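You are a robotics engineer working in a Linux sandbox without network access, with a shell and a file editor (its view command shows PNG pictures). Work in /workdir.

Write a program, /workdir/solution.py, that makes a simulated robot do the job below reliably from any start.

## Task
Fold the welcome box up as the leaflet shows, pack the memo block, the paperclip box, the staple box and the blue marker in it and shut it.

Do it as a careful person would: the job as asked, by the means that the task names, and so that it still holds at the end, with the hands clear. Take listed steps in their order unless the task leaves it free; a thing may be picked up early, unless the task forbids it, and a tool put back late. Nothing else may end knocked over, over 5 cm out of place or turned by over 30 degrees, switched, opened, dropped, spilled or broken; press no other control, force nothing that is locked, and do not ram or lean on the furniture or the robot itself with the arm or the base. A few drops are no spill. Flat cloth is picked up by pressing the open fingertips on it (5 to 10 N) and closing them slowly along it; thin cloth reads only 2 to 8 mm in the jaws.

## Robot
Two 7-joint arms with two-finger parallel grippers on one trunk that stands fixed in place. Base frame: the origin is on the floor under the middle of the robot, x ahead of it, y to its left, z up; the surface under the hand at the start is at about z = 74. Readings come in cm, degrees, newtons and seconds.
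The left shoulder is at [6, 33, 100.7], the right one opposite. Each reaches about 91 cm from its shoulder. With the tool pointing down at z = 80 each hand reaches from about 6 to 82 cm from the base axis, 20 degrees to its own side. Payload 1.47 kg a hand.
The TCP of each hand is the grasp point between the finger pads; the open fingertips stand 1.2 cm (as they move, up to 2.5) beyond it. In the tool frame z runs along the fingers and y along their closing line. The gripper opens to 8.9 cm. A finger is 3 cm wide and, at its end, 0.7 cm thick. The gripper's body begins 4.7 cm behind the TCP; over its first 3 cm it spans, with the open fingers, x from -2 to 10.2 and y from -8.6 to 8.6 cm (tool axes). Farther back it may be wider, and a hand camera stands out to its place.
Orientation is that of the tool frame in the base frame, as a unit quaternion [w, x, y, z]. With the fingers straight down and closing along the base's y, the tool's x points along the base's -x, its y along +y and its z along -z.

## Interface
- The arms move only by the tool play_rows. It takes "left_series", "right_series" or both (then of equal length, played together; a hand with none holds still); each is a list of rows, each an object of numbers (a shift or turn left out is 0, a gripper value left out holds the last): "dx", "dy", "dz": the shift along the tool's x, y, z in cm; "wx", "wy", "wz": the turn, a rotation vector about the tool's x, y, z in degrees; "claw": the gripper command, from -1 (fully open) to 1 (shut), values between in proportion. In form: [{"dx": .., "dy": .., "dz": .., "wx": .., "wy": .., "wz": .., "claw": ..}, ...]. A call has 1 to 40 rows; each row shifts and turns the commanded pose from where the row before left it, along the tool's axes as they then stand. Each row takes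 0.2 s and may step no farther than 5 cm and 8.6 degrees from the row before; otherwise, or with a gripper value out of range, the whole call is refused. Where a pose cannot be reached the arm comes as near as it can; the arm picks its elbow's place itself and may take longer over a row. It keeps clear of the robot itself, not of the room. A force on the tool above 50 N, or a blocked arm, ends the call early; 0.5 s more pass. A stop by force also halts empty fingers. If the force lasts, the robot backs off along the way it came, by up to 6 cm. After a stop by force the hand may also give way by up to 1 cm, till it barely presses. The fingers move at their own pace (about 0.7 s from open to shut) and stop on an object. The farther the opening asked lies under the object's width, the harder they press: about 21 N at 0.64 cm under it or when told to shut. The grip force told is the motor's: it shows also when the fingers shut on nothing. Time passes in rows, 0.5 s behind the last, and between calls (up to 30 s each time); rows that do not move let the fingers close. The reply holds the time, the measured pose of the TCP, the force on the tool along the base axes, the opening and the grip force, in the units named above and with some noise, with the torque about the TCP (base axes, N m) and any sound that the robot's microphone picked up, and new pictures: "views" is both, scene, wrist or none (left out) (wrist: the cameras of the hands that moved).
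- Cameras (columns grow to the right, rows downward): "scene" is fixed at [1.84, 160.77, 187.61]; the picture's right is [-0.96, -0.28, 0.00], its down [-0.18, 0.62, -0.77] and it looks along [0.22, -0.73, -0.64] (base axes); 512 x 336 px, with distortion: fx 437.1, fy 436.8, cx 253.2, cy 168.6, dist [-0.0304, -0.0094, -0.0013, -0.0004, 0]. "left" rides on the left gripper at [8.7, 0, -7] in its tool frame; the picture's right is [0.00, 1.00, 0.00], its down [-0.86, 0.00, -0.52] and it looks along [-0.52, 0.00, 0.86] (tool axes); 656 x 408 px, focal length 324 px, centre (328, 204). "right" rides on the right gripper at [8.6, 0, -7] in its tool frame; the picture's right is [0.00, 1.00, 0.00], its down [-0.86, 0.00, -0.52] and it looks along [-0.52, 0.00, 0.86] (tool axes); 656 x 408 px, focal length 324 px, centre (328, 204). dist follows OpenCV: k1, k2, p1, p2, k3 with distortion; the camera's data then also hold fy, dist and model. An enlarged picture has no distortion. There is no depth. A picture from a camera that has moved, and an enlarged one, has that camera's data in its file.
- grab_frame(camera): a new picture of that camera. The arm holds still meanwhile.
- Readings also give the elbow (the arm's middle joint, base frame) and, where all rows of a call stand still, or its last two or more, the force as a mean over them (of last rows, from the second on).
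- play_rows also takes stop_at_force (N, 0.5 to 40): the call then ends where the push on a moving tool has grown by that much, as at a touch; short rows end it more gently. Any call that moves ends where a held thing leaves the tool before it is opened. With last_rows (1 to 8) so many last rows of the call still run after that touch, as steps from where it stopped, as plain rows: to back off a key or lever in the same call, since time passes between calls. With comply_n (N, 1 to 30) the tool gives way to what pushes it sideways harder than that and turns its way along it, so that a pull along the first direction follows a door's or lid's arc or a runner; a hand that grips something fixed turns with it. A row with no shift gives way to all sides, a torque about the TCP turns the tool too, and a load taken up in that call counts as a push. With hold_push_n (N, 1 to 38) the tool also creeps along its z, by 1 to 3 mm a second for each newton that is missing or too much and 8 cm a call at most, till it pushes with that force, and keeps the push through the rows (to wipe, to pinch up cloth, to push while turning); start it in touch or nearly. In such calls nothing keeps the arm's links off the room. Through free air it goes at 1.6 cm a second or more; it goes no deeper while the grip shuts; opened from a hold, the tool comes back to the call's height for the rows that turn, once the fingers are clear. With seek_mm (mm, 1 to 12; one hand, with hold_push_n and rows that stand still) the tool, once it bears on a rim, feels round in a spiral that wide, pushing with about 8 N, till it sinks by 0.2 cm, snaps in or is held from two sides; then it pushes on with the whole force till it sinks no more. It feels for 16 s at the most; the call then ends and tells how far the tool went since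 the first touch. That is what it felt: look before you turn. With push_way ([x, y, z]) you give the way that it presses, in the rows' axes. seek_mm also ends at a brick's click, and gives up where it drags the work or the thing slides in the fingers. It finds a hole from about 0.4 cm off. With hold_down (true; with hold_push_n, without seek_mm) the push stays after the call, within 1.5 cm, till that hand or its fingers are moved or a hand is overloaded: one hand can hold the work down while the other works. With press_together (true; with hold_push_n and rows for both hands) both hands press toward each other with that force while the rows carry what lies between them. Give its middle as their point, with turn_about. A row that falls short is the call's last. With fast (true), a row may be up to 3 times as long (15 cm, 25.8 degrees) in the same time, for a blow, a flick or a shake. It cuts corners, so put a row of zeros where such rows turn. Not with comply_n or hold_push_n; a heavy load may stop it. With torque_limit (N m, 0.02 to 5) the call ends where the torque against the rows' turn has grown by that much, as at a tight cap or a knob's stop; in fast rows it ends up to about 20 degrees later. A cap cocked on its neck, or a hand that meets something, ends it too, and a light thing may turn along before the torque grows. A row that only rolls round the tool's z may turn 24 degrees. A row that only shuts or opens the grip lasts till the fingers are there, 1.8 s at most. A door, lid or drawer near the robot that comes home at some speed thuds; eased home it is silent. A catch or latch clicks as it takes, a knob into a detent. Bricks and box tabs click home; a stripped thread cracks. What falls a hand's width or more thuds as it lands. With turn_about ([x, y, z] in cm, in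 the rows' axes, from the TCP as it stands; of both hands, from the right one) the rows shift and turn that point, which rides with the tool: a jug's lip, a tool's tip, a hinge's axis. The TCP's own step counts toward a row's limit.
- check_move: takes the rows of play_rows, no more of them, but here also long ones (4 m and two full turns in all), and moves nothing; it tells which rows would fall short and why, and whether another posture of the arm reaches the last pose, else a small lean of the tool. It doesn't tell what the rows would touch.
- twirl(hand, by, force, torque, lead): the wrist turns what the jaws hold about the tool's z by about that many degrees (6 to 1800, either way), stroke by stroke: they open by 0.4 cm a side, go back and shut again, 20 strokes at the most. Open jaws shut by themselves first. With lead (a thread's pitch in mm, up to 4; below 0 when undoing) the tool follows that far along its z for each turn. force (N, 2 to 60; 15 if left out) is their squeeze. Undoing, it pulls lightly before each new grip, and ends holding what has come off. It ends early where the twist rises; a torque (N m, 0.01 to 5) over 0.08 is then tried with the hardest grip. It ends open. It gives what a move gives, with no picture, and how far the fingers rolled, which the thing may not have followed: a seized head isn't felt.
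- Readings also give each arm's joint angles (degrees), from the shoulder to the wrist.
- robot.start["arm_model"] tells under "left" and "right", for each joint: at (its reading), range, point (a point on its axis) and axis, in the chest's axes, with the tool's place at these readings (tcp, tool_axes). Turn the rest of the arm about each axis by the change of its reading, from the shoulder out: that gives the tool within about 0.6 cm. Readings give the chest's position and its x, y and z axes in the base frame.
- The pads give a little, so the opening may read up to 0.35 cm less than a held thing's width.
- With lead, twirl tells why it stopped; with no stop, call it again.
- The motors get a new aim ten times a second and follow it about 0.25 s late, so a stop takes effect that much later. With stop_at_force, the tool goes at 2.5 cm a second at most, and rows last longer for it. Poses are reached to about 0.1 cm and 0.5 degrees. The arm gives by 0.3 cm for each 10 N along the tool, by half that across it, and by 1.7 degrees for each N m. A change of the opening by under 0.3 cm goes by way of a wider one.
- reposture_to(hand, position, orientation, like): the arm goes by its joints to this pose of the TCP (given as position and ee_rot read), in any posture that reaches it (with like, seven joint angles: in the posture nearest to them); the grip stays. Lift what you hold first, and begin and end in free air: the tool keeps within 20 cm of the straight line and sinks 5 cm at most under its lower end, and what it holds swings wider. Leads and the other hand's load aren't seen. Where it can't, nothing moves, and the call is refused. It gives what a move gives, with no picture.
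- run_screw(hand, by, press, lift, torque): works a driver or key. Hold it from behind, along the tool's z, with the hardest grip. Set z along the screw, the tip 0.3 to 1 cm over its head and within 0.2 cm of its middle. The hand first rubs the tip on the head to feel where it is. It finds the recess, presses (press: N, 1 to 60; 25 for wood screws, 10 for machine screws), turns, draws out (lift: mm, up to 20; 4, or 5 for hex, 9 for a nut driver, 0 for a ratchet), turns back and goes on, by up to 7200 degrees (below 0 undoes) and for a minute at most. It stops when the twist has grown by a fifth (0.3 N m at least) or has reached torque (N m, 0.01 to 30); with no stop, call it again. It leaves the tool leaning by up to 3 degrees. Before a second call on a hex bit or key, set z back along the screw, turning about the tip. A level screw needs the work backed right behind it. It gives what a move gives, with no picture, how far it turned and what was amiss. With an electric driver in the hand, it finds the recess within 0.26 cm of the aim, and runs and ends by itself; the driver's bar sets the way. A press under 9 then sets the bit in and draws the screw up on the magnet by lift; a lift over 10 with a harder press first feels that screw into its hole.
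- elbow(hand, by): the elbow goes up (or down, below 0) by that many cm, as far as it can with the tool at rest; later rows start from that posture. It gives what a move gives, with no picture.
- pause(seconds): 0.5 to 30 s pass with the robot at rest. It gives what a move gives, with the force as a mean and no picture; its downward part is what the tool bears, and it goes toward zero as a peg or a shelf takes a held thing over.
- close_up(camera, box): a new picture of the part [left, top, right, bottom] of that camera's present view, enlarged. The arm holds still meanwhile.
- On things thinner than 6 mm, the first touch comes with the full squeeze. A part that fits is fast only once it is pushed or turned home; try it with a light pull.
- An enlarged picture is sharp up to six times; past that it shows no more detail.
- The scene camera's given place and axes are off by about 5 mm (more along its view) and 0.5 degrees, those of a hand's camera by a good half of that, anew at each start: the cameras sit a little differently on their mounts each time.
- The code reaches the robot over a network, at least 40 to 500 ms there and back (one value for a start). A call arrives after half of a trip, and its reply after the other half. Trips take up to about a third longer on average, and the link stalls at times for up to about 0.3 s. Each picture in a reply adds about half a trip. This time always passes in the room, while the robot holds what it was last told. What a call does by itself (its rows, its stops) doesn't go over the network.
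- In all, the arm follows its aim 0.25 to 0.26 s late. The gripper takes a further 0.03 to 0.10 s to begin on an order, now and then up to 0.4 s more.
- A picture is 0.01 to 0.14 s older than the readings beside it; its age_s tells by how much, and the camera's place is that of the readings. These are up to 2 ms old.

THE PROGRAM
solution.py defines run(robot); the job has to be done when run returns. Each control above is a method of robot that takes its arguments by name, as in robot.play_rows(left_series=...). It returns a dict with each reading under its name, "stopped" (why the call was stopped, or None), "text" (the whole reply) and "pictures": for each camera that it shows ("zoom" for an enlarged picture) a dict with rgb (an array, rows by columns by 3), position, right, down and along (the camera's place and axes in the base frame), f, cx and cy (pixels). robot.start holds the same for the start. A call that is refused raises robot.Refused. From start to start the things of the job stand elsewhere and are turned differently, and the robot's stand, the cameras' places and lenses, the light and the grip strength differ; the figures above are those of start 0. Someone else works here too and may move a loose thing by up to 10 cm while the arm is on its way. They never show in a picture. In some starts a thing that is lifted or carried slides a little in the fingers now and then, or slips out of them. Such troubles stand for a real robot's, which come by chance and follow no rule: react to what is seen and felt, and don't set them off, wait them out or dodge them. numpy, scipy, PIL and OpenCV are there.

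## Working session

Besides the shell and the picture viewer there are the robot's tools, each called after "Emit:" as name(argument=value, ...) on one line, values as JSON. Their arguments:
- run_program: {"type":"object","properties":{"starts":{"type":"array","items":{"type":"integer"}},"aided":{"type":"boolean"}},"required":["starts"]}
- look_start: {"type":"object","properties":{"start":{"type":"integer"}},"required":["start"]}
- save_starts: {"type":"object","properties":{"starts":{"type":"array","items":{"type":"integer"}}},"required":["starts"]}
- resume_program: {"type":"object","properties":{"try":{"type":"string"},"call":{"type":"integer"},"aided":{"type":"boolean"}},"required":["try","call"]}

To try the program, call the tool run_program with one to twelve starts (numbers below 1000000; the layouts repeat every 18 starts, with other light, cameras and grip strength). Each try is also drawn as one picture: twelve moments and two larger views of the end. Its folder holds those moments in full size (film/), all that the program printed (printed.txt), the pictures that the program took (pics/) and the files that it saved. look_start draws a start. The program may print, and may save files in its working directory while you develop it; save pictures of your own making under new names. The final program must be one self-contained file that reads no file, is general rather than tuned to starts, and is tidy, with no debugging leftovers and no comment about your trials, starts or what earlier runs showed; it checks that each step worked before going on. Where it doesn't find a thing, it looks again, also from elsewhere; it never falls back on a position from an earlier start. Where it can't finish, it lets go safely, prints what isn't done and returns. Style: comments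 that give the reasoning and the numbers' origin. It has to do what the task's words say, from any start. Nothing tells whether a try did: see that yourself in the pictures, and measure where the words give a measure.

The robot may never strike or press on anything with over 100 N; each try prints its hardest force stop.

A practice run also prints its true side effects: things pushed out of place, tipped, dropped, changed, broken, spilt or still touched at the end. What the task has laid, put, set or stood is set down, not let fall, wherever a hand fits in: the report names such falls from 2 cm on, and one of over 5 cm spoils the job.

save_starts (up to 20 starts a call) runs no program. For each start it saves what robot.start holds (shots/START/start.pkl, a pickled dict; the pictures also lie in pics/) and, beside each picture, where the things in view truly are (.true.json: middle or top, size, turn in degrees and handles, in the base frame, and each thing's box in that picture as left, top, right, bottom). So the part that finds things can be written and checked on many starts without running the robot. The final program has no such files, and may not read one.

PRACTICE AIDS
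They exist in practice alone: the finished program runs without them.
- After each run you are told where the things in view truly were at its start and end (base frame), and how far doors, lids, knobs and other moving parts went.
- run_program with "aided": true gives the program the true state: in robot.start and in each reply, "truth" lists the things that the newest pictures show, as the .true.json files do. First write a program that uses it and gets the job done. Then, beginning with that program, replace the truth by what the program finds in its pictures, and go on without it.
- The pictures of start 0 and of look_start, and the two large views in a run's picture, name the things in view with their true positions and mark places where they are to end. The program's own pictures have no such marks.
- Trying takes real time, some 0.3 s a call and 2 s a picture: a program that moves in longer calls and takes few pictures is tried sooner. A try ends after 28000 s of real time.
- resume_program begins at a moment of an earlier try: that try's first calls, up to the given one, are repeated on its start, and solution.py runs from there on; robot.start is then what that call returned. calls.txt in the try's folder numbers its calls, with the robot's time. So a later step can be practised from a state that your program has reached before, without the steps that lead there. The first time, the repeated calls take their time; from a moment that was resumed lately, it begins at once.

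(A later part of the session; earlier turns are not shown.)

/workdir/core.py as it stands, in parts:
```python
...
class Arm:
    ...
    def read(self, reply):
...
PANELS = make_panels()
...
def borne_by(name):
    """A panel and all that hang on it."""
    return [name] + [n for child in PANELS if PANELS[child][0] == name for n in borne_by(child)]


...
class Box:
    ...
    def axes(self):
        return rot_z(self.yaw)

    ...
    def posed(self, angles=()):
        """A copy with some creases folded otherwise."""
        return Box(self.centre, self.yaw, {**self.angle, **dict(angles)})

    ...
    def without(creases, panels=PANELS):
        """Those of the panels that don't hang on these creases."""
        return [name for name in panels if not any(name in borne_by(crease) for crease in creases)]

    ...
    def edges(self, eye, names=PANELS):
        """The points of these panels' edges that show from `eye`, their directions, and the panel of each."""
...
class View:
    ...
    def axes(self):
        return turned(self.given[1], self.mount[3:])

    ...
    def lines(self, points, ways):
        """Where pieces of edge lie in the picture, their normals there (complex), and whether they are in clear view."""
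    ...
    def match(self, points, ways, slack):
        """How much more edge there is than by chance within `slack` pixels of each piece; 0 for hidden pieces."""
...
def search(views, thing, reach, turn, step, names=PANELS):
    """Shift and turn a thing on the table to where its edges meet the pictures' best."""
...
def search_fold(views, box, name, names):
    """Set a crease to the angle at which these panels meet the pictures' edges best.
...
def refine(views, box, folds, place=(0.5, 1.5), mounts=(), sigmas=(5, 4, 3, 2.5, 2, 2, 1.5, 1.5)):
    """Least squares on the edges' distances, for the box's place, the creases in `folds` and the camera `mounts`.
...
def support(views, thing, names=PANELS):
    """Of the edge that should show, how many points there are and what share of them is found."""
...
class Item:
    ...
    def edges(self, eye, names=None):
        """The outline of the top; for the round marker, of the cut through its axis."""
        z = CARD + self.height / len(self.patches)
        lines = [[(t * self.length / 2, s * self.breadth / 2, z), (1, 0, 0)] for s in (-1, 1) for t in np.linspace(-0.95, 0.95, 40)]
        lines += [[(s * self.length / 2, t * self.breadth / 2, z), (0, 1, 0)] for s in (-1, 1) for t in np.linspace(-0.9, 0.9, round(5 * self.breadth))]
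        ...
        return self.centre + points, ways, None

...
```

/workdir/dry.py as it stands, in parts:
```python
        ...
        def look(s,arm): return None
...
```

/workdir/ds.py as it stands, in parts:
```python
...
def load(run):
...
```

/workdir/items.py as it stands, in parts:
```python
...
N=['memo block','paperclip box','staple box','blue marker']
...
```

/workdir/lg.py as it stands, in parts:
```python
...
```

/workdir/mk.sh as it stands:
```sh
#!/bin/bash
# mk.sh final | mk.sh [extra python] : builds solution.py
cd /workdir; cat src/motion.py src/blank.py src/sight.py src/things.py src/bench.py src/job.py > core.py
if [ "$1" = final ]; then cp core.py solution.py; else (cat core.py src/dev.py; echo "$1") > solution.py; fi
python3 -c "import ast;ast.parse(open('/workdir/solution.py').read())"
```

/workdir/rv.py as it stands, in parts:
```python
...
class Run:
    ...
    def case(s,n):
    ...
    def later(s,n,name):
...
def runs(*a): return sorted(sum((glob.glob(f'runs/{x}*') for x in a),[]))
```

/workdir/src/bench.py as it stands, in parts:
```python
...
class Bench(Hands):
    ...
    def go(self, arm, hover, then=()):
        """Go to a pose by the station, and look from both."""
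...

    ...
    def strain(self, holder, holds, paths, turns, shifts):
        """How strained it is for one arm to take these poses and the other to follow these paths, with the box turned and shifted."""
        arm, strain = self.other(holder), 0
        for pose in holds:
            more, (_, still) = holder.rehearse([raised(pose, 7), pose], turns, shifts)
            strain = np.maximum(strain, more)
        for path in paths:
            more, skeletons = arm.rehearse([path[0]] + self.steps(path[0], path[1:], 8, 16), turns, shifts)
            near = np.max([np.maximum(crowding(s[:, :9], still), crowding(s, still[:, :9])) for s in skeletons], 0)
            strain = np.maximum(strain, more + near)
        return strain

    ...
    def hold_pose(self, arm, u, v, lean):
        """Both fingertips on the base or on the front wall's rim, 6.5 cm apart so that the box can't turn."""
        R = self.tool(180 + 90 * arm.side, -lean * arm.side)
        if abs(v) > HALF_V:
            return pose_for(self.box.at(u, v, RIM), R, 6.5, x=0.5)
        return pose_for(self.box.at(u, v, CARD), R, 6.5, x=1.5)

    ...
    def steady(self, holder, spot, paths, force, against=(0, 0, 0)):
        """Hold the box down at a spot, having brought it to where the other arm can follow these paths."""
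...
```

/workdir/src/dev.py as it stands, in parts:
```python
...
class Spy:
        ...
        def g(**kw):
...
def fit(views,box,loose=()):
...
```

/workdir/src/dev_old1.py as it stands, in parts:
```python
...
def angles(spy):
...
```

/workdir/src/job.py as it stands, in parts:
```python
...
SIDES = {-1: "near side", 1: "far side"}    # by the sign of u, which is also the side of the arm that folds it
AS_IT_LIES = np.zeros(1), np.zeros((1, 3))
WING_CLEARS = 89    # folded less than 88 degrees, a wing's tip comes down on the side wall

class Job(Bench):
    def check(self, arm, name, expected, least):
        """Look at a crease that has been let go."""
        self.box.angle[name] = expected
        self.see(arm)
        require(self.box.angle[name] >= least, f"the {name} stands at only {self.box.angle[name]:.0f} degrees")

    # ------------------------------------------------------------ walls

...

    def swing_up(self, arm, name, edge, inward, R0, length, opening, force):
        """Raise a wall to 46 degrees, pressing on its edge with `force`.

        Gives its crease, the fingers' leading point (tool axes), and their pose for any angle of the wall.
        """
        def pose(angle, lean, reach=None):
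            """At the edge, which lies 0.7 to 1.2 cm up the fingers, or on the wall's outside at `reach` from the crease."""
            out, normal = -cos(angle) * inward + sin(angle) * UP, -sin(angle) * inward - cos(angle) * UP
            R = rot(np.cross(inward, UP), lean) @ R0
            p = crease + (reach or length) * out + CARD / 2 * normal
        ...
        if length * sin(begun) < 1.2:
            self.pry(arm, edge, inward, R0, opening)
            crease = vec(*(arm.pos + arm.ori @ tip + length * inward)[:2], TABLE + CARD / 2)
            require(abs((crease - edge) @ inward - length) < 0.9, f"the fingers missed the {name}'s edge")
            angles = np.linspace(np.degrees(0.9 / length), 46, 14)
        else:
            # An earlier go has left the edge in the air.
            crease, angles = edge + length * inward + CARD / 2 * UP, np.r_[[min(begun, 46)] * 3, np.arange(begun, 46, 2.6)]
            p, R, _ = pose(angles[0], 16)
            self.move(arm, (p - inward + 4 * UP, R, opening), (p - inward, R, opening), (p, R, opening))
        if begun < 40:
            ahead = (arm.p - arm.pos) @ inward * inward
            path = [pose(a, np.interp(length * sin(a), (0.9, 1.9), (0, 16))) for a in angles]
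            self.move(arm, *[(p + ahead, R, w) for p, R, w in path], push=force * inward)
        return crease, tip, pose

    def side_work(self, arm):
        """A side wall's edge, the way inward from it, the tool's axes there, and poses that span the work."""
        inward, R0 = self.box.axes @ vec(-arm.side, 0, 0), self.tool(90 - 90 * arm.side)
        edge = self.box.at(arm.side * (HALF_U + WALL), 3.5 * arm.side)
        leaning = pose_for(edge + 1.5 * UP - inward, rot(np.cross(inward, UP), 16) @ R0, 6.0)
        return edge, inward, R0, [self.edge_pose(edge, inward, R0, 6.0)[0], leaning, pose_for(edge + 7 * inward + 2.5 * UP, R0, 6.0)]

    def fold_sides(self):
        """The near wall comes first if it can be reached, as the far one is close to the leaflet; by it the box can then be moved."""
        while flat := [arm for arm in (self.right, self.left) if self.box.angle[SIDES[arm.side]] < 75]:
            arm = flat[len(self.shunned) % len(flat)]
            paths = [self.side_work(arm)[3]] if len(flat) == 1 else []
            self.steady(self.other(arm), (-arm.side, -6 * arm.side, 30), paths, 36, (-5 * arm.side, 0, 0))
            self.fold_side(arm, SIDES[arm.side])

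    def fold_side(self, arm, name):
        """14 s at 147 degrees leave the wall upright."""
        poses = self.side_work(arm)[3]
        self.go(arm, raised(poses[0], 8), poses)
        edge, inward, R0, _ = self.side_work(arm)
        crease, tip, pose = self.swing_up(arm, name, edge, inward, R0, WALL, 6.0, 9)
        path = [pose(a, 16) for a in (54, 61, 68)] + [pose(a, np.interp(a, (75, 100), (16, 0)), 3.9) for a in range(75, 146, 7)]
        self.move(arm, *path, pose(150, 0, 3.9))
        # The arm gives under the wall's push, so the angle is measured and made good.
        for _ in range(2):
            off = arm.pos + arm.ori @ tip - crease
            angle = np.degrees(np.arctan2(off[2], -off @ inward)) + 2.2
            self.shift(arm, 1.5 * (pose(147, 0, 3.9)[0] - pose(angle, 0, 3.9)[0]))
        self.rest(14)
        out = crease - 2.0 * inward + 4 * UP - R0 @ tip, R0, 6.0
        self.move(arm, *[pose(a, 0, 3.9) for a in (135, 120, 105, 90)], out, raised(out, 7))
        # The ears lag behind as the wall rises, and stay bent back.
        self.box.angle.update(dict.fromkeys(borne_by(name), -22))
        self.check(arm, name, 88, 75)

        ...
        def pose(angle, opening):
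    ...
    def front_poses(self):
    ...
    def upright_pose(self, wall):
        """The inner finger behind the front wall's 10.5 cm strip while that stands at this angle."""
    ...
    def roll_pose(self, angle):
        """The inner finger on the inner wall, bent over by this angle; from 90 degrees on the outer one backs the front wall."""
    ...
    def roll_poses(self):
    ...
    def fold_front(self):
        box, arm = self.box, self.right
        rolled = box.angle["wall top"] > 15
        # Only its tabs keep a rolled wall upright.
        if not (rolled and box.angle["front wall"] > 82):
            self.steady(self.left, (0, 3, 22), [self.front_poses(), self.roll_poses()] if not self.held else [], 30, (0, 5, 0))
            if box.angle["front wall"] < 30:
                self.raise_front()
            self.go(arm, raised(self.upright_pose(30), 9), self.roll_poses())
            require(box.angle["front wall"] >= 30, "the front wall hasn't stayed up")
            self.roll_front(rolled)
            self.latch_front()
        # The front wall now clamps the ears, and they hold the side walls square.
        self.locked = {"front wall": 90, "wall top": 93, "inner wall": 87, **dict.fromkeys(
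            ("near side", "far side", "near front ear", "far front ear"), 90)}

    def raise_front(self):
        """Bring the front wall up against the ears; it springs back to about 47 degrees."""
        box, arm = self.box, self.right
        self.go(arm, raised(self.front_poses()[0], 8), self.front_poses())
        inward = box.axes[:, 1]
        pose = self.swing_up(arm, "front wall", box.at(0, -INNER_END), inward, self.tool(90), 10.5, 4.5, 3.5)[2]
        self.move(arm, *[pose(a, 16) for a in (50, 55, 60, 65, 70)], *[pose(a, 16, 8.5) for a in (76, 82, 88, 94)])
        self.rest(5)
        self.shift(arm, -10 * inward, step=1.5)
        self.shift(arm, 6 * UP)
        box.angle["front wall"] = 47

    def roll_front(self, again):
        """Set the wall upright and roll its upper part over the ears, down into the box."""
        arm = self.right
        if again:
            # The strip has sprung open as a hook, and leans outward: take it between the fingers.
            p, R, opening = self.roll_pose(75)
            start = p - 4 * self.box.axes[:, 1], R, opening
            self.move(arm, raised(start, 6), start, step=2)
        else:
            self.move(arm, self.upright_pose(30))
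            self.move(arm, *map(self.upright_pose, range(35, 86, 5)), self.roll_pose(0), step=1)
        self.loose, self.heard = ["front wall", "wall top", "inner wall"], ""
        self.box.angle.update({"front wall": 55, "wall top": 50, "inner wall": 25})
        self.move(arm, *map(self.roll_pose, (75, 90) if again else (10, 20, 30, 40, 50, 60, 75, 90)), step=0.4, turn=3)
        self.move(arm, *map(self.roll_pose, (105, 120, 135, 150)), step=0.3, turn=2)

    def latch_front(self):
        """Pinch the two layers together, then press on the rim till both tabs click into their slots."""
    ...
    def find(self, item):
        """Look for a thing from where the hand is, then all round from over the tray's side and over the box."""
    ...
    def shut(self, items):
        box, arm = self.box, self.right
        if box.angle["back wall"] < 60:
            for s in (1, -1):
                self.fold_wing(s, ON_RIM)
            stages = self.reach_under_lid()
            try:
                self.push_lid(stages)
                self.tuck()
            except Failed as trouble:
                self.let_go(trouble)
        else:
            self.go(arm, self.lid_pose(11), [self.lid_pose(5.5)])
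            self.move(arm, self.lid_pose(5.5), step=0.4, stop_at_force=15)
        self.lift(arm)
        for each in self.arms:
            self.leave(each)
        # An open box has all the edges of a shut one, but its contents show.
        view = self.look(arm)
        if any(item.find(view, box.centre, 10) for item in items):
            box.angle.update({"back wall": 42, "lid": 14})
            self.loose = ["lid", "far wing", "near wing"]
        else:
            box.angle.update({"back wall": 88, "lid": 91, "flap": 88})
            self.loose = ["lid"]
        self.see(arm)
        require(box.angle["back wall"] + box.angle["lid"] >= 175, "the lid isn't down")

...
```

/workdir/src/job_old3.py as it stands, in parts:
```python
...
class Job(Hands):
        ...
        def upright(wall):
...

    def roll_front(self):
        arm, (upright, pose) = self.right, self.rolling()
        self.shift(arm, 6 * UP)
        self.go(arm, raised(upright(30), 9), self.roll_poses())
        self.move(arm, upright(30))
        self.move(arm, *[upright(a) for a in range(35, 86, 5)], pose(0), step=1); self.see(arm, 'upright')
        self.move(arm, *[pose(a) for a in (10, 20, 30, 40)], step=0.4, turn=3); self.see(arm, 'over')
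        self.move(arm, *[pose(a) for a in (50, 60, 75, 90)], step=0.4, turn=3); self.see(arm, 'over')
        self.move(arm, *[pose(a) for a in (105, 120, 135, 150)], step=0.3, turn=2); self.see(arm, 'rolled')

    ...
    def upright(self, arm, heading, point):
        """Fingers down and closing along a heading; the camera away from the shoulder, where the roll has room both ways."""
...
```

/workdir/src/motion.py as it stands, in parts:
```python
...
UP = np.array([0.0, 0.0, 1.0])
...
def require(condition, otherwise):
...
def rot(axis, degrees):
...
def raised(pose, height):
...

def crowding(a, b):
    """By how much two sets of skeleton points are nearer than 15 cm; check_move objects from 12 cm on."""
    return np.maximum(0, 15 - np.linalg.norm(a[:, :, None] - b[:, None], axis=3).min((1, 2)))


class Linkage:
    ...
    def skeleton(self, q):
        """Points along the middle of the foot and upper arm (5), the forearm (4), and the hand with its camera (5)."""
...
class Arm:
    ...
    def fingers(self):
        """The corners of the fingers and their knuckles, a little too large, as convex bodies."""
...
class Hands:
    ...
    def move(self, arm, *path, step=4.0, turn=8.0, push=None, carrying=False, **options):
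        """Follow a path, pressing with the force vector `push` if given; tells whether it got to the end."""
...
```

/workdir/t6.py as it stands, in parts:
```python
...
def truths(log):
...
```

```bash
cd /workdir && cat > t11.py <<'E'
import pickle,glob,sys,numpy as np
np.set_printoptions(suppress=True,precision=1,linewidth=220)
for d in sorted(sum((glob.glob(f'runs/{a}*') for a in sys.argv[1:]),[])):
    log=pickle.load(open(d+'/log.pkl','rb')); o=[]
    mx={h:max(e['r'].get(h+'_grip_force',0) for e in log) for h in('left','right')}
    for i,e in enumerate(log):
        if e['name']=='pause' and e['kw']['seconds']==14:
            w='left' if 'left_series' in log[i-1]['kw'] else 'right'; h='right' if w=='left' else 'left'
            j=max(k for k in range(i) if log[k]['kw'].get('hold_down')); a,b=log[j]['r'],e['r']
            o.append(f"{h[0]} w{a[h+'_width']:.2f} g{a[h+'_grip_force']}>{b[h+'_grip_force']}")
    print(d[5:],mx,' | '.join(o))
E
python3 t11.py 054 055;  python3 lg.py 55s26 61-66t 72-75t | cut -c1-200
```

```text
054_start18 {'left': 25.6, 'right': 28.5} l w6.81 g13.7>14.7 | r w6.82 g13.2>12.6
054_start21 {'left': 25.6, 'right': 28.7} l w6.80 g13.3>13.9 | r w6.76 g13.4>13.2
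054_start24 {'left': 25.5, 'right': 28.6} l w6.83 g13.4>13.6 | r w6.86 g13.8>13.6
054_start25 {'left': 25.4, 'right': 28.7} l w6.79 g14.2>15.1 | r w6.78 g12.2>12.9
054_start27 {'left': 25.4, 'right': 28.4} l w6.99 g14.0>13.6 | r w6.99 g13.4>13.3
054_start28 {'left': 25.5, 'right': 28.5} l w6.83 g12.5>14.6 | r w6.84 g13.8>14.2
054_start29 {'left': 25.6, 'right': 28.5} l w6.92 g12.8>12.9 | r w7.05 g14.9>14.4
054_start31 {'left': 21.6, 'right': 24.5} l w7.22 g14.5>14.6 | r w7.13 g13.1>13.8
054_start34 {'left': 25.4, 'right': 28.5} l w6.95 g12.7>12.7 | r w7.04 g14.6>14.0
054_start35 {'left': 25.3, 'right': 28.7} l w7.03 g12.9>13.4 | r w7.04 g14.3>14.5
055_start19 {'left': 24.5, 'right': 27.4} l w7.00 g13.1>13.0 | r w7.03 g13.7>14.7
055_start20 {'left': 14.2, 'right': 2.0} 
055_start22 {'left': 25.2, 'right': 27.7} l w6.92 g12.5>14.9
055_start23 {'left': 25.5, 'right': 28.4} l w6.96 g13.4>12.8 | r w7.15 g15.7>13.9
055_start26 {'left': 19.1, 'right': 18.2} r w7.35 g16.8>5.8
055_start30 {'left': 25.6, 'right': 28.2} l w6.85 g13.3>14.7 | r w6.86 g14.1>14.3
055_start32 {'left': 25.1, 'right': 27.4} l w6.93 g13.4>13.6 | r w7.03 g15.0>13.8
055_start33 {'left': 25.5, 'right': 28.4} l w6.84 g12.6>14.6 | r w6.84 g13.3>13.6
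055_start39 {'left': 25.5, 'right': 28.5} l w6.87 g12.9>13.9 | r w6.86 g13.3>13.7
055_start42 {'left': 20.5, 'right': 23.4} l w6.91 g13.2>13.8 | r w6.79 g12.7>13.1
055_start52 {'left': 25.1, 'right': 25.2} l w6.80 g12.5>13.3 | r w6.79 g13.4>12.8
055_start7 {'left': 25.4, 'right': 28.4} l w6.78 g13.6>14.6 | r w6.75 g13.2>12.9
61 play_rows {'right_series': 2} 90.3 | 
    l [47.42, 46.91, 106.91] [0.2, -1.4, 0.7] [0.03, -0.01, 0.02] 8.87 [-20.2, -8.3, 1.5, 109.2, 0.2, 79.1, 51.7]
    r [35.34, 16.48, 77.27] [1.9, 0.5, 0.6] [0.01, 0.04, 0.01] 6.43 [43.0, 30.1, 18.9, 128.3, 21.5, -7.5, 144.8]
62 play_rows {'right_series': 8, 'hold_push_n': 10.0} 92.5 | 
    l [47.42, 46.89, 106.92] [0.3, -0.7, -0.7] [-0.01, 0.0, -0.01] 8.87 [-20.2, -8.3, 1.5, 109.2, 0.2, 79.1, 51.7]
    r [35.42, 16.61, 76.72] [-2.2, -3.4, 10.9] [-0.08, 0.11, -0.01] 6.59 [42.5, 31.4, 19.4, 127.9, 21.5, -8.6, 144.4]
63 play_rows {'right_series': 8, 'hold_down': True, 'hold_push_n': 36.0} 94.7 | 
    l [47.34, 46.86, 106.95] [-0.4, 0.0, 0.1] [-0.01, 0.01, -0.01] 8.87 [-20.2, -8.3, 1.5, 109.2, 0.2, 79.1, 51.7]
    r [35.63, 17.05, 76.32] [-5.0, -4.9, 33.5] [-0.19, 0.24, -0.03] 7.41 [42.0, 33.0, 20.2, 127.2, 21.4, -10.3, 143.7]
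64 play_rows {'right_series': 3, 'hold_down': True, 'hold_push_n': 36.0} 95.9 | 
    l [47.35, 46.86, 106.94] [-0.4, -0.3, 0.0] [-0.04, 0.02, 0.01] 8.87 [-20.2, -8.3, 1.5, 109.2, 0.2, 79.1, 51.7]
    r [35.67, 17.08, 76.27] [-3.5, -0.4, 35.0] [-0.09, 0.23, -0.05] 7.41 [40.9, 33.5, 21.2, 127.4, 21.1, -11.4, 143.5]
65 play_rows {'right_series': 3, 'hold_down': True, 'hold_push_n': 36.0} 97.1 | 
    l [47.34, 46.87, 106.94] [0.4, 0.3, 0.3] [-0.01, 0.01, 0.02] 8.87 [-20.2, -8.3, 1.5, 109.2, 0.2, 79.1, 51.7]
    r [35.66, 17.07, 76.22] [-3.8, 0.7, 36.5] [-0.12, 0.3, -0.04] 7.45 [40.6, 33.6, 21.5, 127.4, 21.0, -11.6, 143.4]
66 grab_frame {'camera': 'left'} None | 
72 play_rows {'left_series': 5, 'hold_push_n': 4.0} 108.6 | 
    l [55.49, 19.45, 76.1] [-1.6, 0.7, 4.8] [0.01, 0.02, 0.04] 6.0 [4.3, 27.2, 11.1, 118.5, -8.8, 35.1, -173.1]
    r [35.75, 16.71, 73.45] [3.0, 6.1, 15.6] [-0.79, 0.29, 0.05] 8.07 [42.6, 37.3, 19.4, 125.6, 21.5, -11.8, 142.7]
73 play_rows {'left_series': 5, 'hold_push_n': 4.0} 110.2 | 
    l [55.49, 19.45, 76.1] [-1.3, 0.9, 4.1] [0.02, 0.0, 0.02] 6.0 [4.3, 27.2, 11.1, 118.5, -8.8, 35.1, -173.1]
    r [35.75, 16.7, 73.45] [2.7, 6.3, 15.1] [-0.82, 0.32, 0.04] 8.07 [42.6, 37.3, 19.3, 125.6, 21.5, -11.8, 142.7]
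74 play_rows {'left_series': 7, 'hold_push_n': 9.0} 112.2 | 
    l [54.31, 20.04, 76.27] [6.2, -0.4, -0.2] [-0.01, -0.15, -0.23] 5.97 [3.4, 24.8, 11.5, 122.2, -8.9, 33.2, -174.0]
    r [35.41, 16.51, 73.28] [-0.6, 1.8, 16.8] [-0.94, 0.45, 0.25] 8.19 [42.4, 37.0, 19.6, 126.0, 21.3, -11.2, 142.5]
75 play_rows {'left_series': 19, 'hold_push_n': 9.0} 116.6 | 
    l [52.79, 20.49, 76.25] [6.3, -1.2, -0.5] [0.0, -0.13, 0.21] 5.97 [-8.0, 23.7, 22.3, 126.4, -17.2, 31.0, -171.4]
    r [35.18, 16.49, 73.22] [-5.2, 0.5, 16.4] [-1.03, 0.33, -0.11] 8.31 [43.3, 36.9, 19.0, 126.1, 22.0, -11.2, 142.8]
```

```bash
cd /workdir && cat t6.py | head -30; cat > t12.py <<'E'
from t6 import *
np.set_printoptions(suppress=True,precision=2,linewidth=220)
for d in sorted(sum((glob.glob(f'runs/{a}*') for a in sys.argv[1:]),[])):
    log=pickle.load(open(d+'/log.pkl','rb')); TT=truths(log); out=open(d+'/out.txt').read().split('\n'); o=[]; off=log[0]['n']
    last=None
    for l in out:
        m=re.match(r'(\d+) (go|check)<(fold_side|fold_ear|fold_wing|raise_front|fold_front|fold_flap)<',l)
        if not m: continue
        b=TT[int(m[1])-off].get('welcome box')
        if m[2]=='go': last=b
        elif last: o.append(f"{m[3][5:8]} {np.linalg.norm(np.array(b['centre'][:2])-last['centre'][:2]):.1f},{b['yaw']-last['yaw']:.1f}")
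    print(d[5:],' | '.join(o))
E
python3 t12.py 054 055_start3 055_start4
```

```text
import pickle,sys,glob,numpy as np
exec(open('core.py').read())
np.set_printoptions(suppress=True,precision=2,linewidth=200)
TN={'left side':'near side','right side':'far side','lid flap':'flap','left lid wing':'near wing','right lid wing':'far wing','left front ear':'near front ear','left back ear':'near back ear','right front ear':'far front ear','right back ear':'far back ear'}
def truths(log):
    T={}; out=[]
    for e in log:
        r=e['r']
        if r.get('pictures'):
            for t in r.get('truth') or []:
                n=t['name'].replace('welcome box ',''); T[TN.get(n,n)]=dict(t,n=e['n'])
        out.append(dict(T))
    return out
def tbox(T): t=T['welcome box']; return Box((*t['centre'][:2],74),t['yaw'],{n:T[n]['now'] for n in PANELS if n in T and 'now' in T[n]})
if __name__=='__main__':
  for d in sorted(sum((glob.glob(f'runs/{a}*') for a in sys.argv[1:]),[])):
    log=pickle.load(open(d+'/log.pkl','rb')); TT=truths(log); k=0
    for i,e in enumerate(log):
        if e['name']=='pause' and e['kw']['seconds']==8 and log[i-1]['r']['left_width']>0.7 and len(log[i-1]['kw'].get('left_series',[]))>15:
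            s=1 if k==0 else -1; k+=1; nm='far wing' if s>0 else 'near wing'
            j=next(j for j in range(i,len(log)) if log[j]['name']=='grab_frame')
            b0,b1=tbox(TT[i]),tbox(TT[j]); r=e['r']; R=from_quat(r['left_ee_rot']); w=r['left_width']
            F,t=b0.frame('lid'); tips=[(np.array(r['left_position'])+R@vec(1.5,f*w/2,tip_reach(w))-t)@F for f in(-1,1)]
            tip=max(tips,key=lambda a:a[2])
            print(d[5:],e['n'],nm[:4],'tip',vec(WING_U-s*tip[0],tip[1],tip[2]),'w',w,'grip',r['left_grip_force'],'F',np.array(r['left_mean force'])@F,'->',b1.angle[nm],'BW',b0.angle['back wall'],b1.angle['back wall'],'lid',b0.angle['lid'],b1.angle['lid'],'moved',b0.local(b1.centre)[:2],b1.yaw-b0.yaw)
054_start18 sid 0.3,0.0 | sid 0.0,0.0 | ear 0.1,0.0 | ear 0.0,0.0 | ear 0.0,0.0 | ear 0.0,0.0
054_start21 sid 0.3,1.0 | sid 0.0,1.0 | ear 0.0,0.0 | ear 0.0,0.0 | ear 0.0,0.0 | ear 0.0,0.0
054_start24 sid 0.3,0.0 | sid 0.1,1.0 | ear 0.0,0.0 | ear 0.0,0.0 | ear 0.0,0.0 | ear 0.0,0.0
054_start25 sid 0.3,0.0 | sid 0.1,1.0 | ear 0.0,0.0 | ear 0.1,0.0 | ear 0.0,0.0 | ear 0.0,0.0
054_start27 sid 0.2,1.0 | sid 0.1,1.0 | ear 0.1,0.0 | ear 0.0,0.0 | ear 0.0,0.0 | ear 0.0,0.0
054_start28 sid 0.3,1.0 | sid 0.1,0.0 | ear 0.0,0.0 | ear 0.0,0.0 | ear 0.0,0.0 | ear 0.0,0.0
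054_start29 sid 0.2,0.0 | sid 0.1,1.0 | ear 0.0,0.0 | ear 0.0,0.0 | ear 0.0,0.0 | ear 0.0,0.0
054_start31 sid 0.3,1.0 | sid 0.1,0.0 | ear 0.0,0.0 | ear 0.0,0.0 | ear 0.0,0.0 | ear 0.0,0.0
054_start34 sid 0.3,0.0 | sid 0.1,1.0 | ear 0.0,0.0 | ear 0.0,0.0 | ear 0.0,0.0 | ear 0.1,0.0
054_start35 sid 0.3,0.0 | sid 0.1,0.0 | ear 0.0,0.0 | ear 0.1,0.0 | ear 0.1,0.0 | ear 0.0,0.0
055_start30 sid 0.3,1.0 | sid 0.1,1.0 | ear 0.1,0.0 | ear 0.0,0.0 | ear 0.0,0.0 | ear 0.0,0.0
055_start32 sid 0.2,0.0 | sid 0.1,1.0 | ear 0.0,0.0 | ear 0.0,0.0 | ear 0.1,1.0 | ear 0.0,0.0
055_start33 sid 0.3,1.0 | sid 0.1,1.0 | ear 0.1,0.0 | ear 0.0,0.0 | ear 0.0,0.0 | ear 0.0,0.0
055_start39 sid 0.3,1.0 | sid 0.1,0.0 | ear 0.0,0.0 | ear 0.0,0.0 | ear 0.0,0.0 | ear 0.0,0.0
055_start42 sid 0.2,0.0 | sid 0.1,1.0 | ear 0.1,0.0 | ear 0.0,0.0 | ear 0.0,0.0 | ear 0.0,0.0
```

```bash
cd /workdir && for s in 19 23 22; do echo == $s; grep -nE 'NS=|FS=|INJECT|TROUBLE|^==' runs/055_start$s/out.txt | cut -c1-200 | head -22; done; cat t8.py
```

```text
== 19
1:== 0 find the blank [0s]
5:== 30 fold the side walls [72s]
8:INJECT 51 swing_up p + ahead []
9:TROUBLE 51 injected | ['fold_sides', 'fold_side', 'swing_up', 'move', 'g']
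11:71 go<hop<steady 669:0.94/318:0.96/606:0.94 err[ 0.07 -0.12] -0.1 NS=1(1) NFE=-0(-0) NBE=0(0)
12:81 go<fold_side<fold_sides 631:0.94/117:0.89 err[ 0.04 -0.13] -0.1 NS=4(1) NFE=-2(-0) NBE=-5(0)
13:94 check<fold_side<fold_sides 324:0.95 err[-0.01 -0.11] -0.7 NS=88(88) NFE=-13(-13) NBE=-17(-13)
15:106 go<hop<bring 774:0.95/712:0.95/379:0.88 err[-0.07 -0.13] -0.5 NS=87(88) NFE=-14(-13) NBE=-14(-13)
16:115 hop<steady<fold_sides 619:0.92/332:0.94 err[ 0.06 -0.09] 0.1 NS=88(88) NFE=-14(-13) NBE=-15(-13)
17:125 go<fold_side<fold_sides 574:0.88/185:0.94 err[ 0.22 -0.  ] 0.3 NS=99(88) NFE=-25(-13) NBE=-26(-13)
18:138 check<fold_side<fold_sides 342:0.96 err[ 0.3  -0.02] 0.1 NS=99(88) NFE=-25(-13) NBE=-26(-13) FS=90(90) FFE=-22(-23) FBE=-23(-23)
19:== 138 fold the back ears [450s]
21:146 hop<bring<steady 676:0.94/410:0.62 err[ 0.16 -0.08] 0.0 NS=99(88) NFE=-25(-13) NBE=-25(-13) REJECTED
22:TROUBLE 146 the box isn't where it was | ['fold_ears', 'steady', 'bring', 'hop', 'see', 'require']
23:154 survey 622:0.91/898:0.90 err[ 0.15 -0.07] -0.1 NS=98(88) NFE=-24(-13) NBE=-25(-13)
25:162 go<hop<bring 712:0.91/665:0.94/409:0.61 err[ 0.06 -0.12] -0.1 NS=100(88) NFE=-24(-13) NBE=-23(-13) REJECTED
26:TROUBLE 162 the box isn't where it was | ['fold_ears', 'steady', 'bring', 'hop', 'go', 'see', 'require']
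27:170 survey 621:0.93/911:0.90 err[ 0.14 -0.1 ] -0.1 NS=97(88) NFE=-23(-13) NBE=-24(-13)
29:178 go<hop<bring 729:0.94/665:0.95/411:0.67 err[ 0.09 -0.11] -0.1 NS=95(88) NFE=-23(-13) NBE=-20(-13)
35:== 218 fold the front ears [645s]
43:== 265 fold the front wall [760s]
47:== 301 raise the back wall [938s]
== 23
1:== 0 find the blank [0s]
5:== 30 fold the side walls [77s]
8:59 check<fold_side<fold_sides 312:0.97 err[-0.02 -0.11] -0.0 NS=88(88) NFE=-13(-13) NBE=-15(-13)
10:71 go<hop<bring 748:0.95/711:0.93/416:0.89 err[ 0.01 -0.14] 0.2 NS=87(88) NFE=-14(-13) NBE=-13(-13)
11:81 hop<steady<fold_sides 670:0.92/335:0.97 err[-0.03 -0.08] -0.0 NS=88(88) NFE=-12(-13) NBE=-15(-13)
12:91 go<fold_side<fold_sides 682:0.87/192:0.96 err[ 0.1  -0.01] 0.1 NS=100(88) NFE=-17(-13) NBE=-1(-13)
13:103 check<fold_side<fold_sides 354:0.95 err[0.34 0.04] -0.0 NS=100(88) FS=94(92) FFE=-31(-32) FBE=-33(-32)
14:== 103 fold the back ears [368s]
15:111 hop<steady<fold_ears 829:0.88/279:0.75 err[-0.09  0.02] -0.4 NS=99(88) NBE=0(-13)
16:121 go<fold_ear<fold_ears 774:0.87/339:0.78 err[ 0.08 -0.07] -0.4 NS=98(88) NBE=0(-13)
17:128 check<fold_ear<fold_ears 382:0.79 err[0.14 0.11] -0.3 NS=96(88) NBE=0(-13) FBE=96(92)
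18:135 go<fold_ear<fold_ears 775:0.86/379:0.68 err[ 0.01 -0.04] -0.3 NS=95(88) NBE=0(-13) FBE=93(92)
19:INJECT 136 fold_ear 0.15 - tight []
20:TROUBLE 136 injected | ['fold_ears', 'fold_ear', 'move', 'g']
22:157 go<hop<steady 930:0.84/794:0.84/342:0.72 err[ 0.04 -0.09] -0.4 NS=99(79) NFE=-25(-13) NBE=63(68)
23:167 go<fold_ear<fold_ears 740:0.80/372:0.54 err[0.   0.01] -0.3 NS=99(79) NFE=-25(-13) NBE=67(68) REJECTED
24:TROUBLE 167 the box isn't where it was | ['fold_ears', 'fold_ear', 'go', 'see', 'require']
26:188 go<hop<steady 929:0.84/341:0.83/344:0.73 err[ 0.02 -0.16] -0.3 NS=99(79) NFE=-27(-13) NBE=61(68)
27:198 go<fold_ear<fold_ears 327:0.80/377:0.61 err[0.18 0.04] 0.1 NS=99(79) NFE=-27(-13) NBE=67(68) REJECTED
28:TROUBLE 198 the box isn't where it was | ['fold_ears', 'fold_ear', 'go', 'see', 'require']
30:218 go<hop<steady 932:0.84/388:0.85/345:0.73 err[ 0.01 -0.11] -0.3 NS=99(79) NFE=-29(-13) NBE=63(68)
31:229 go<fold_ear<fold_ears 345:0.81/372:0.62 err[ 0.18 -0.05] 0.1 NS=99(79) NFE=-29(-13) NBE=62(68)
== 22
1:== 0 find the blank [0s]
5:== 30 fold the side walls [76s]
8:57 check<fold_side<fold_sides 327:0.98 err[ 0.08 -0.05] 0.1 NS=87(88) NFE=-12(-13) NBE=-14(-13)
10:69 go<hop<bring 686:0.96/706:0.96/402:0.95 err[ 0.04 -0.13] 0.2 NS=87(88) NFE=-14(-13) NBE=-13(-13)
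11:78 hop<steady<fold_sides 575:0.94/359:0.97 err[ 0.03 -0.06] 0.0 NS=87(88) NFE=-12(-13) NBE=-14(-13)
12:88 go<fold_side<fold_sides 527:0.94/184:0.99 err[-0.11 -0.06] -0.1 NS=83(88) NFE=-5(-13) NBE=-11(-13)
13:INJECT 96 fold_side rest(14) []
14:TROUBLE 96 injected | ['fold_sides', 'fold_side', 'rest', 'g']
16:== 109 fold the back ears [339s]
24:== 157 fold the front ears [487s]
32:== 204 fold the front wall [609s]
36:TROUBLE 240 the right arm was stopped | ['fold_front', 'latch_front', 'press', 'move']
41:TROUBLE 281 the right arm was stopped | ['fold_front', 'latch_front', 'press', 'move']
46:TROUBLE 323 the right arm was stopped | ['fold_front', 'latch_front', 'press', 'move']
52:TROUBLE 380 the tabs haven't clicked home | ['fold_front', 'latch_front', 'require']
57:TROUBLE 431 the tabs haven't clicked home | ['fold_front', 'latch_front', 'require']
62:TROUBLE 473 the right arm was stopped | ['fold_front', 'latch_front', 'press', 'move']
from rv import *
import multiprocessing as mp
def one(d):
    R=Run(d); o=d[5:]
    for n in R.calls('check<fold_wing'):
        V,b,loose=R.case(n); w=loose[0]; o+=f" | {w[:4]} true {R.later(n,w):.0f}/{R.later(n,'back wall'):.0f}"
        for L,dB,ex in(([w],0,96),(['back wall',w],2,96),(['back wall',w],2,104),(['back wall',w],2,86)):
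            g=b.posed({w:ex}); g.angle['back wall']+=dB; s=fit(V,g,L); o+=f"  {g.angle[w]:.0f}/{g.angle['back wall']:.0f} {s:.2f}"
    return o
if __name__=='__main__':
    for o in mp.Pool(2).imap(one,runs('053','054')): print(o,flush=True)
```

```bash
cd /workdir && cat > t13.py <<'E'
from rv import *
def overlay(v,b,col,im=None,k=2):
    im=cv2.resize(np.ascontiguousarray((255*(v.rgb/255)**.8).astype('u1')[...,::-1]),None,fx=k,fy=k,interpolation=cv2.INTER_CUBIC) if im is None else im
    p,_,sh=v.lines(*b.edges(v.eye)[:2])
    for x,y in (p[sh]+.5)*k: cv2.circle(im,(int(x),int(y)),1,col,-1)
    return im
if __name__=='__main__':
    R=Run('runs/'+sys.argv[1]); V,b,loose=R.case(int(sys.argv[2])); g=b.posed(); print(fit(V,g,loose),{k:round(a) for k,a in g.angle.items() if abs(a)>2},{k:round(a) for k,a in b.angle.items() if abs(a)>2})
    v=V[int(sys.argv[3])]; x0,y0,x1,y1=map(int,sys.argv[4:8]) if sys.argv[4:] else (0,0,656,408); k=3 if sys.argv[4:] else 1
    cv2.imwrite('v/a.png',np.hstack([overlay(v,b,(0,200,0),k=k)[y0*k:y1*k,x0*k:x1*k],overlay(v,g,(0,0,255),k=k)[y0*k:y1*k,x0*k:x1*k]]))
E
python3 t13.py 055_start19 125 0
```

```text
0.8815331010452961 {'near side': 99, 'near front ear': -25, 'near back ear': -26} {'near side': 88, 'near front ear': -14, 'near back ear': -15}
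```

View /workdir/v/a.png

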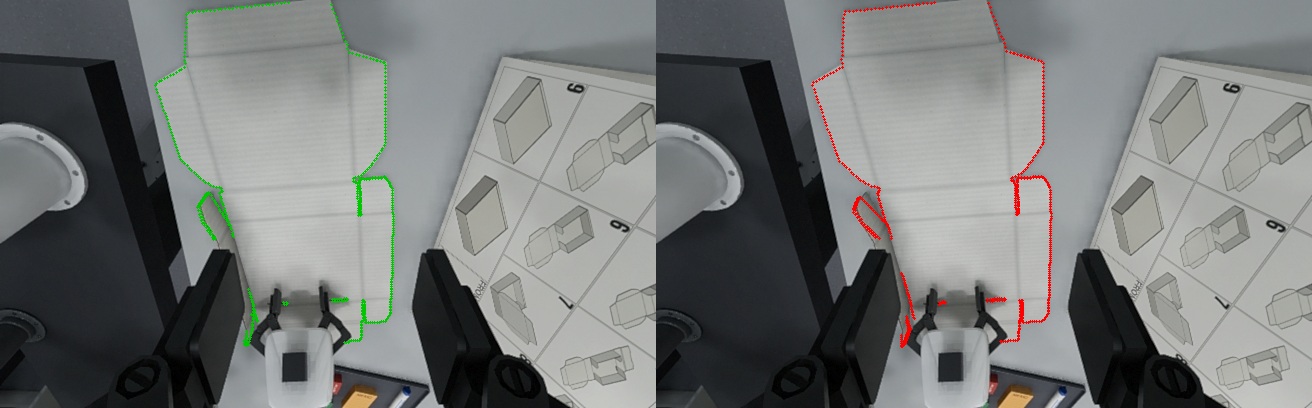

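```bash
cd /workdir && cat > t14.py <<'E'
from rv import *
import multiprocessing as mp
def fit2(views, box, loose, k):
    search(views, box, 1.6, 4, 0.4, box.without(loose))
    for i, name in enumerate(loose):
        search_fold(views, box, name, box.without(loose[i + 1:], borne_by(name)))
    refine(views, box, {name: 3 if name in loose else 0.3 if abs(angle) <= 1 else k if ('side' in name or 'ear' in name) else 3 for name, angle in list(box.angle.items())[1:]})
    return min((share for count, share in (support([view], box) for view in views) if count > 80), default=0.0)
NM=[n for n in PANELS if 'side' in n or 'ear' in n]
def one(d):
    R=Run(d); o=d[5:]; end=next((int(l.split()[1]) for l in R.out if 'raise the back wall' in l),999)
    ns=sorted(k[1] for k in R.snaps if isinstance(k,tuple) and 50<k[1]<min(end,270)); K=(3,1.2,.7); cur={k:None for k in K}; E={k:[] for k in K}; S={k:[] for k in K}
    for n in ns:
        V,b,loose=R.case(n); T=R.TT[n-R.off]
        for k in K:
            g=b.posed({m:cur[k][m] for m in NM if m not in loose} if cur[k] else {}); s=fit2(V,g,loose,k); cur[k]=g.angle
            E[k].append([g.angle[m]-R.later(n-3,m) for m in('near side','far side')]); S[k].append(s)
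    for k in K: e=np.abs(np.array(E[k])); o+=f" | {k}: max {np.nanmax(e,0).round()} mean {np.nanmean(e):.1f} S {min(S[k]):.2f} {np.mean(S[k]):.2f}"
    return o
if __name__=='__main__':
    for o in mp.Pool(2).imap(one,runs('055_start19','055_start23','055_start22','055_start30','054_start2[1478]')): print(o,flush=True)
E
time OMP_NUM_THREADS=1 python3 t14.py
```

```text
054_start21 | 3: max [3. 1.] mean 0.6 S 0.87 0.94 | 1.2: max [2. 1.] mean 0.6 S 0.86 0.93 | 0.7: max [2. 1.] mean 0.8 S 0.83 0.93
054_start24 | 3: max [4. 2.] mean 0.9 S 0.84 0.93 | 1.2: max [4. 2.] mean 1.3 S 0.84 0.93 | 0.7: max [4. 3.] mean 1.8 S 0.84 0.92
054_start27 | 3: max [2. 2.] mean 0.8 S 0.85 0.93 | 1.2: max [2. 3.] mean 0.9 S 0.85 0.92 | 0.7: max [2. 3.] mean 1.2 S 0.81 0.91
054_start28 | 3: max [2. 1.] mean 0.6 S 0.87 0.93 | 1.2: max [1. 1.] mean 0.5 S 0.86 0.92 | 0.7: max [1. 1.] mean 0.5 S 0.86 0.91
055_start19 | 3: max [12.  2.] mean 2.1 S 0.62 0.89 | 1.2: max [17.  2.] mean 4.9 S 0.60 0.80 | 0.7: max [17.  3.] mean 5.0 S 0.60 0.80
055_start22 | 3: max [5. 2.] mean 0.6 S 0.86 0.93 | 1.2: max [5. 0.] mean 0.7 S 0.86 0.92 | 0.7: max [5. 0.] mean 1.2 S 0.81 0.91
055_start23 | 3: max [21.  2.] mean 6.8 S 0.54 0.78 | 1.2: max [21.  2.] mean 7.4 S 0.54 0.77 | 0.7: max [21.  3.] mean 7.4 S 0.58 0.77
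055_start30 | 3: max [4. 2.] mean 0.9 S 0.84 0.93 | 1.2: max [4. 2.] mean 1.1 S 0.82 0.92 | 0.7: max [4. 2.] mean 1.6 S 0.82 0.91
real	1m47.480s
user	3m16.436s
sys	0m2.279s
```

```bash
cd /workdir && grep -H "slipped\|isn't where it was.*pack\|missed the [mpsb][eatl]" runs/04[5-9]*/out.txt runs/05*/out.txt | cut -c1-170 | head -20; cp src/job.py src/job_old5.py; python3 - <<'E'
import re
def sub(f,*pairs):
    s=open(f).read()
    for a,b in pairs:
        assert s.count(a)==1,(f,a,s.count(a)); s=s.replace(a,b)
    open(f,'w').write(s)
sub('src/job.py',
('''stands at only {self.box.angle[name]:.0f} degrees")
''','''stands at only {self.box.angle[name]:.0f} degrees")
        self.loose = []
'''),
('''WING_CLEARS = 89 ''','''SIDE_LEAN = 8       # the hand's lean at a side wall; more would bring the wrist up to the other shoulder
SIDE_STANDS = 82    # a wall that leans out farther lifts its ear into the way of the front wall's top
WING_CLEARS = 89 '''),
('def swing_up(self, arm, name, edge, inward, R0, length, opening, force):\n        """Raise a wall to 46 degrees, pressing on its edge with `force`.',
 'def swing_up(self, arm, name, edge, inward, R0, length, opening, force, lean):\n        """Raise a wall to 46 degrees, pressing on its edge with `force`; the fingers lean so that it can\'t slip down.'),
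('p, R, _ = pose(angles[0], 16)','p, R, _ = pose(angles[0], lean)'),
('(0.9, 1.9), (0, 16))) for a in angles]','(0.9, 1.9), (0, lean))) for a in angles]'),
('rot(np.cross(inward, UP), 16) @ R0, 6.0)','rot(np.cross(inward, UP), SIDE_LEAN) @ R0, 6.0)'),
('self.box.angle[SIDES[arm.side]] < 75]','self.box.angle[SIDES[arm.side]] < SIDE_STANDS]'),
('paths, 36, (-5','paths, 34, (-5'),
('WALL, 6.0, 9)','WALL, 6.0, 9, SIDE_LEAN)'),
('[pose(a, 16) for a in (54, 61, 68)] + [pose(a, np.interp(a, (75, 100), (16, 0)), 3.9)','[pose(a, SIDE_LEAN) for a in (54, 61, 68)] + [pose(a, np.interp(a, (75, 100), (SIDE_LEAN, 0)), 3.9)'),
('self.check(arm, name, 88, 75)','self.check(arm, name, 88, SIDE_STANDS)'),
('10.5, 4.5, 3.5)[2]','10.5, 4.5, 3.5, 16)[2]'),
('''        rolled = box.angle["wall top"] > 15
        # Only its tabs keep a rolled wall upright.
        if not (rolled and box.angle["front wall"] > 82):
            self.steady(self.left, (0, 3, 22), [self.front_poses(), self.roll_poses()] if not self.held else [], 30, (0, 5, 0))
            if box.angle["front wall"] < 30:
                self.raise_front()
            self.go(arm, raised(self.upright_pose(30), 9), self.roll_poses())
            require(box.angle["front wall"] >= 30, "the front wall hasn't stayed up")
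            self.roll_front(rolled)
            self.latch_front()
''','''        self.steady(self.left, (0, 3, 22), [self.front_poses(), self.roll_poses()] if not self.held else [], 30, (0, 5, 0))
        if box.angle["front wall"] < 30:
            self.raise_front()
        self.go(arm, raised(self.upright_pose(30), 9), self.roll_poses())
        require(box.angle["front wall"] >= 30, "the front wall hasn't stayed up")
        self.roll_front()
        self.latch_front()
'''),
('''    def roll_front(self, again):''','''    def roll_front(self):'''),
('''        arm = self.right
        if again:
            # The strip has sprung open as a hook, and leans outward: take it between the fingers.
            p, R, opening = self.roll_pose(75)
            start = p - 4 * self.box.axes[:, 1], R, opening
            self.move(arm, raised(start, 6), start, step=2)
        else:
            self.move(arm, self.upright_pose(30))
            self.move(arm, *map(self.upright_pose, range(35, 86, 5)), self.roll_pose(0), step=1)
        self.loose, self.heard = ["front wall", "wall top", "inner wall"], ""
        self.box.angle.update({"front wall": 55, "wall top": 50, "inner wall": 25})
        self.move(arm, *map(self.roll_pose, (75, 90) if again else (10, 20, 30, 40, 50, 60, 75, 90)), step=0.4, turn=3)
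        self.move(arm, *map(self.roll_pose, (105, 120, 135, 150)), step=0.3, turn=2)
''','''        box, arm = self.box, self.right
        self.loose = borne_by("front wall")
        if box.angle["wall top"] + box.angle["inner wall"] > 65:
            # An earlier go has left a hook that leans outward: take it between the fingers.
            p, R, opening = self.roll_pose(75)
            start = p - 4 * box.axes[:, 1], R, opening
            self.move(arm, raised(start, 6), start, step=2)
            self.move(arm, *map(self.roll_pose, (75, 90)), step=0.4, turn=3)
        else:
            self.move(arm, self.upright_pose(30))
            self.move(arm, *map(self.upright_pose, range(35, 86, 5)), self.roll_pose(0), step=1)
            self.move(arm, *map(self.roll_pose, (10, 20, 30, 40, 50, 60, 75, 90)), step=0.4, turn=3)
            # The model keeps the angles that the strip would spring back to if it were let go.
            box.angle.update({"front wall": 51, "wall top": 38})
        self.move(arm, *map(self.roll_pose, (105, 120, 135, 150)), step=0.3, turn=2)
        box.angle.update({"front wall": 52, "wall top": 30, "inner wall": 75})
'''),
('''        # An open box has all the edges of a shut one, but its contents show.
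        view = self.look(arm)
        if any(item.find(view, box.centre, 10) for item in items):''','''        # An open box has all the edges of a shut one, but its contents show. The lid's green band may pass for one thing.
        view = self.look(arm)
        if sum(item.find(view, box.centre, 10) for item in items) > 1:'''),
)
sub('src/bench.py',
('''        """Both fingertips on the base or on the front wall's rim, 6.5 cm apart so that the box can't turn."""''',
 '''        """Both fingertips on the base or on the front wall's rim, apart so that the box can't turn.

        The wider they stand, the more the load pries them open; at 6.5 cm a weak gripper gives way under 36 N.
        """'''),
('R, 6.5, x=0.5)','R, 5.6, x=0.5)'),('R, 6.5, x=1.5)','R, 5.6, x=1.5)'),
('crowding(s, still[:, :9]))','crowding(still[:, :9], s))'))
sub('src/motion.py',
('''def crowding(a, b):
    """By how much two sets of skeleton points are nearer than 15 cm; check_move objects from 12 cm on."""
    return np.maximum(0, 15 - np.linalg.norm(a[:, :, None] - b[:, None], axis=3).min((1, 2)))''',
'''def crowding(arm, points):
    """By how much points come too near an arm's skeleton.

    check_move objects from 12 cm on, and at the thick foot (the first three points) from 15 cm.
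    """
    room = np.where(np.arange(arm.shape[1]) < 3, 17.5, 15)
    return np.maximum(0, room - np.linalg.norm(arm[:, :, None] - points[:, None], axis=3).min(2)).max(1)'''))
E
./mk.sh "LAST=2"; OMP_NUM_THREADS=1 python3 dry.py -v 0:18 | cut -c1-420
```

```text
runs/054_start28/out.txt:TROUBLE 406 the fingers missed the paperclip box | ['pack', 'require']
runs/054_start31/out.txt:TROUBLE 480 the blue marker isn't where it was | ['pack', 'hover_over', 'require']
0 [38. 30.] 23 t=765  | near side:  [[-5, 0, 0]] | back ears:  [[5, 12, 0]] | front ears:  [[-3, -4, -5]] | far wing:  [[-2, -2, 5]] | set the box for packing:  [[0, -8, 0]]
1 [46. 18.] 3 t=769  | near side:  [[-4, 0, 0]] | back ears:  [[4, 0, 0]] | front ears:  [[0, 4, 0]] | far wing:  [[0, 0, 15]] | near wing:  [[0, 0, -5]] | set the box for packing:  [[-1, -2, 0]]
2 [40. 21.] -7 t=755  | near side:  [[-5, 0, 0]] | back ears:  [[5, 2, 0]] | front ears:  [[-3, 2, 10]] | far wing:  [[0, -4, 5]] | flap:  [[1, -2, 0]]
3 [40.  9.] 13 t=779  | near side:  [[-4, 0, 0]] | back ears:  [[6, 0, 5]] | front ears:  [[-5, 12, -10]] | far wing:  [[0, 0, 5]] | near wing:  [[3, 4, -5]]
4 [46. 22.] 10 t=766  | near side:  [[-5, 0, 0]] | back ears:  [[5, 4, 0]] | raise back:  [[2, 0, 0]] | far wing:  [[0, 0, 15]] | near wing:  [[0, 2, -5]] | set the box for packing:  [[-4, -6, 0]]
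5 [43. 22.] -8 t=747  | near side:  [[-4, 0, 0]] | front ears:  [[1, 4, 10]] | far wing:  [[0, -6, 10]]
6 [46.  6.] 15 t=781  | near side:  [[-4, 0, 0]] | back ears:  [[4, 0, 0]] | front ears:  [[0, 4, 0]] | raise back:  [[1, 10, 0]] | far wing:  [[0, 0, 5]] | near wing:  [[2, 0, -10]]
7 [49.  7.] 17 t=767  | near side:  [[-4, 0, 0]] | front ears:  [[0, 4, 0]] | raise back:  [[3, 8, -5]] | far wing:  [[-2, 0, 5]] | near wing:  [[2, 0, -10]]
8 [38. 22.] -20 t=752  | near side:  [[-4, 2, 0]] | front ears:  [[3, 2, -5]] | front wall: err=-2.5r@140 | raise back:  [[0, -4, 15]] | far wing:  [[0, -2, 15]]
9 [39. 11.] 12 t=783  | near side:  [[-4, 0, 0]] | back ears:  [[6, 0, 5]] | front ears:  [[-1, 12, 0]] | near wing:  [[5, 4, 0]] | flap:  [[-2, 0, 0]] | set the box for packing:  [[-2, -2, 0]]
10 [41. 16.] -6 t=758  | near side:  [[-4, 0, 0]] | far side: leaf=1.8l@61 | back ears: leaf=1.6l@86 [[5, 4, 0]] | front ears: leaf=1.6r@110 | far wing:  [[-2, 0, 15]]
11 [41. 20.] -17 t=782  | near side:  [[-5, 6, 0]] | front ears:  [[5, 8, 0]] | raise back:  [[0, -4, 25]] | far wing:  [[0, -2, 15]] | near wing:  [[0, 2, 0]] | set the box for packing:  [[-5, -6, 0]]
12 [49. 20.] -8 t=762  | near side:  [[-5, 0, 0]] | front ears:  [[1, 4, 5]] | raise back:  [[-2, -4, 0]] | far wing:  [[3, -2, 20]] | near wing:  [[2, 2, -5]] | set the box for packing:  [[-1, -4, 0]]
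13 [41. -1.] 12 t=778  | near side:  [[-4, 0, 0]] | front ears:  [[4, 4, 0]] | raise back:  [[-1, 12, -5]] | far wing:  [[-1, 0, 5]] | near wing:  [[2, 0, -15]]
14 [46. 22.] -11 t=777  | near side:  [[-5, 12, 0]] | raise back:  [[3, -8, 15]] | far wing:  [[0, 0, 20]] | near wing:  [[0, 0, -5]] | set the box for packing:  [[-3, -6, 0]]
15 [57. 22.] 1 t=772  | near side:  [[-5, 0, 0]] | front ears:  [[2, 4, -5]] | raise back:  [[0, -4, 10]] | far wing:  [[1, -2, 20]] | near wing:  [[0, 0, -10]] | set the box for packing:  [[-3, -8, -10]]
16 [51. 28.] 1 t=769  | near side:  [[-5, 0, 0]] | front ears:  [[0, 4, 0]] | raise back:  [[1, -6, 5]] | far wing:  [[1, -2, 20]] | near wing:  [[0, 0, -10]] | set the box for packing:  [[-4, -6, -15]]
17 [48. 29.] -7 t=771  | near side:  [[-4, 8, 0]] | front ears:  [[2, -4, -5]] | raise back:  [[1, -6, 20]] | far wing:  [[-1, -6, 10]] | near wing:  [[2, 2, -5]] | set the box for packing:  [[-3, -4, -15]]
```

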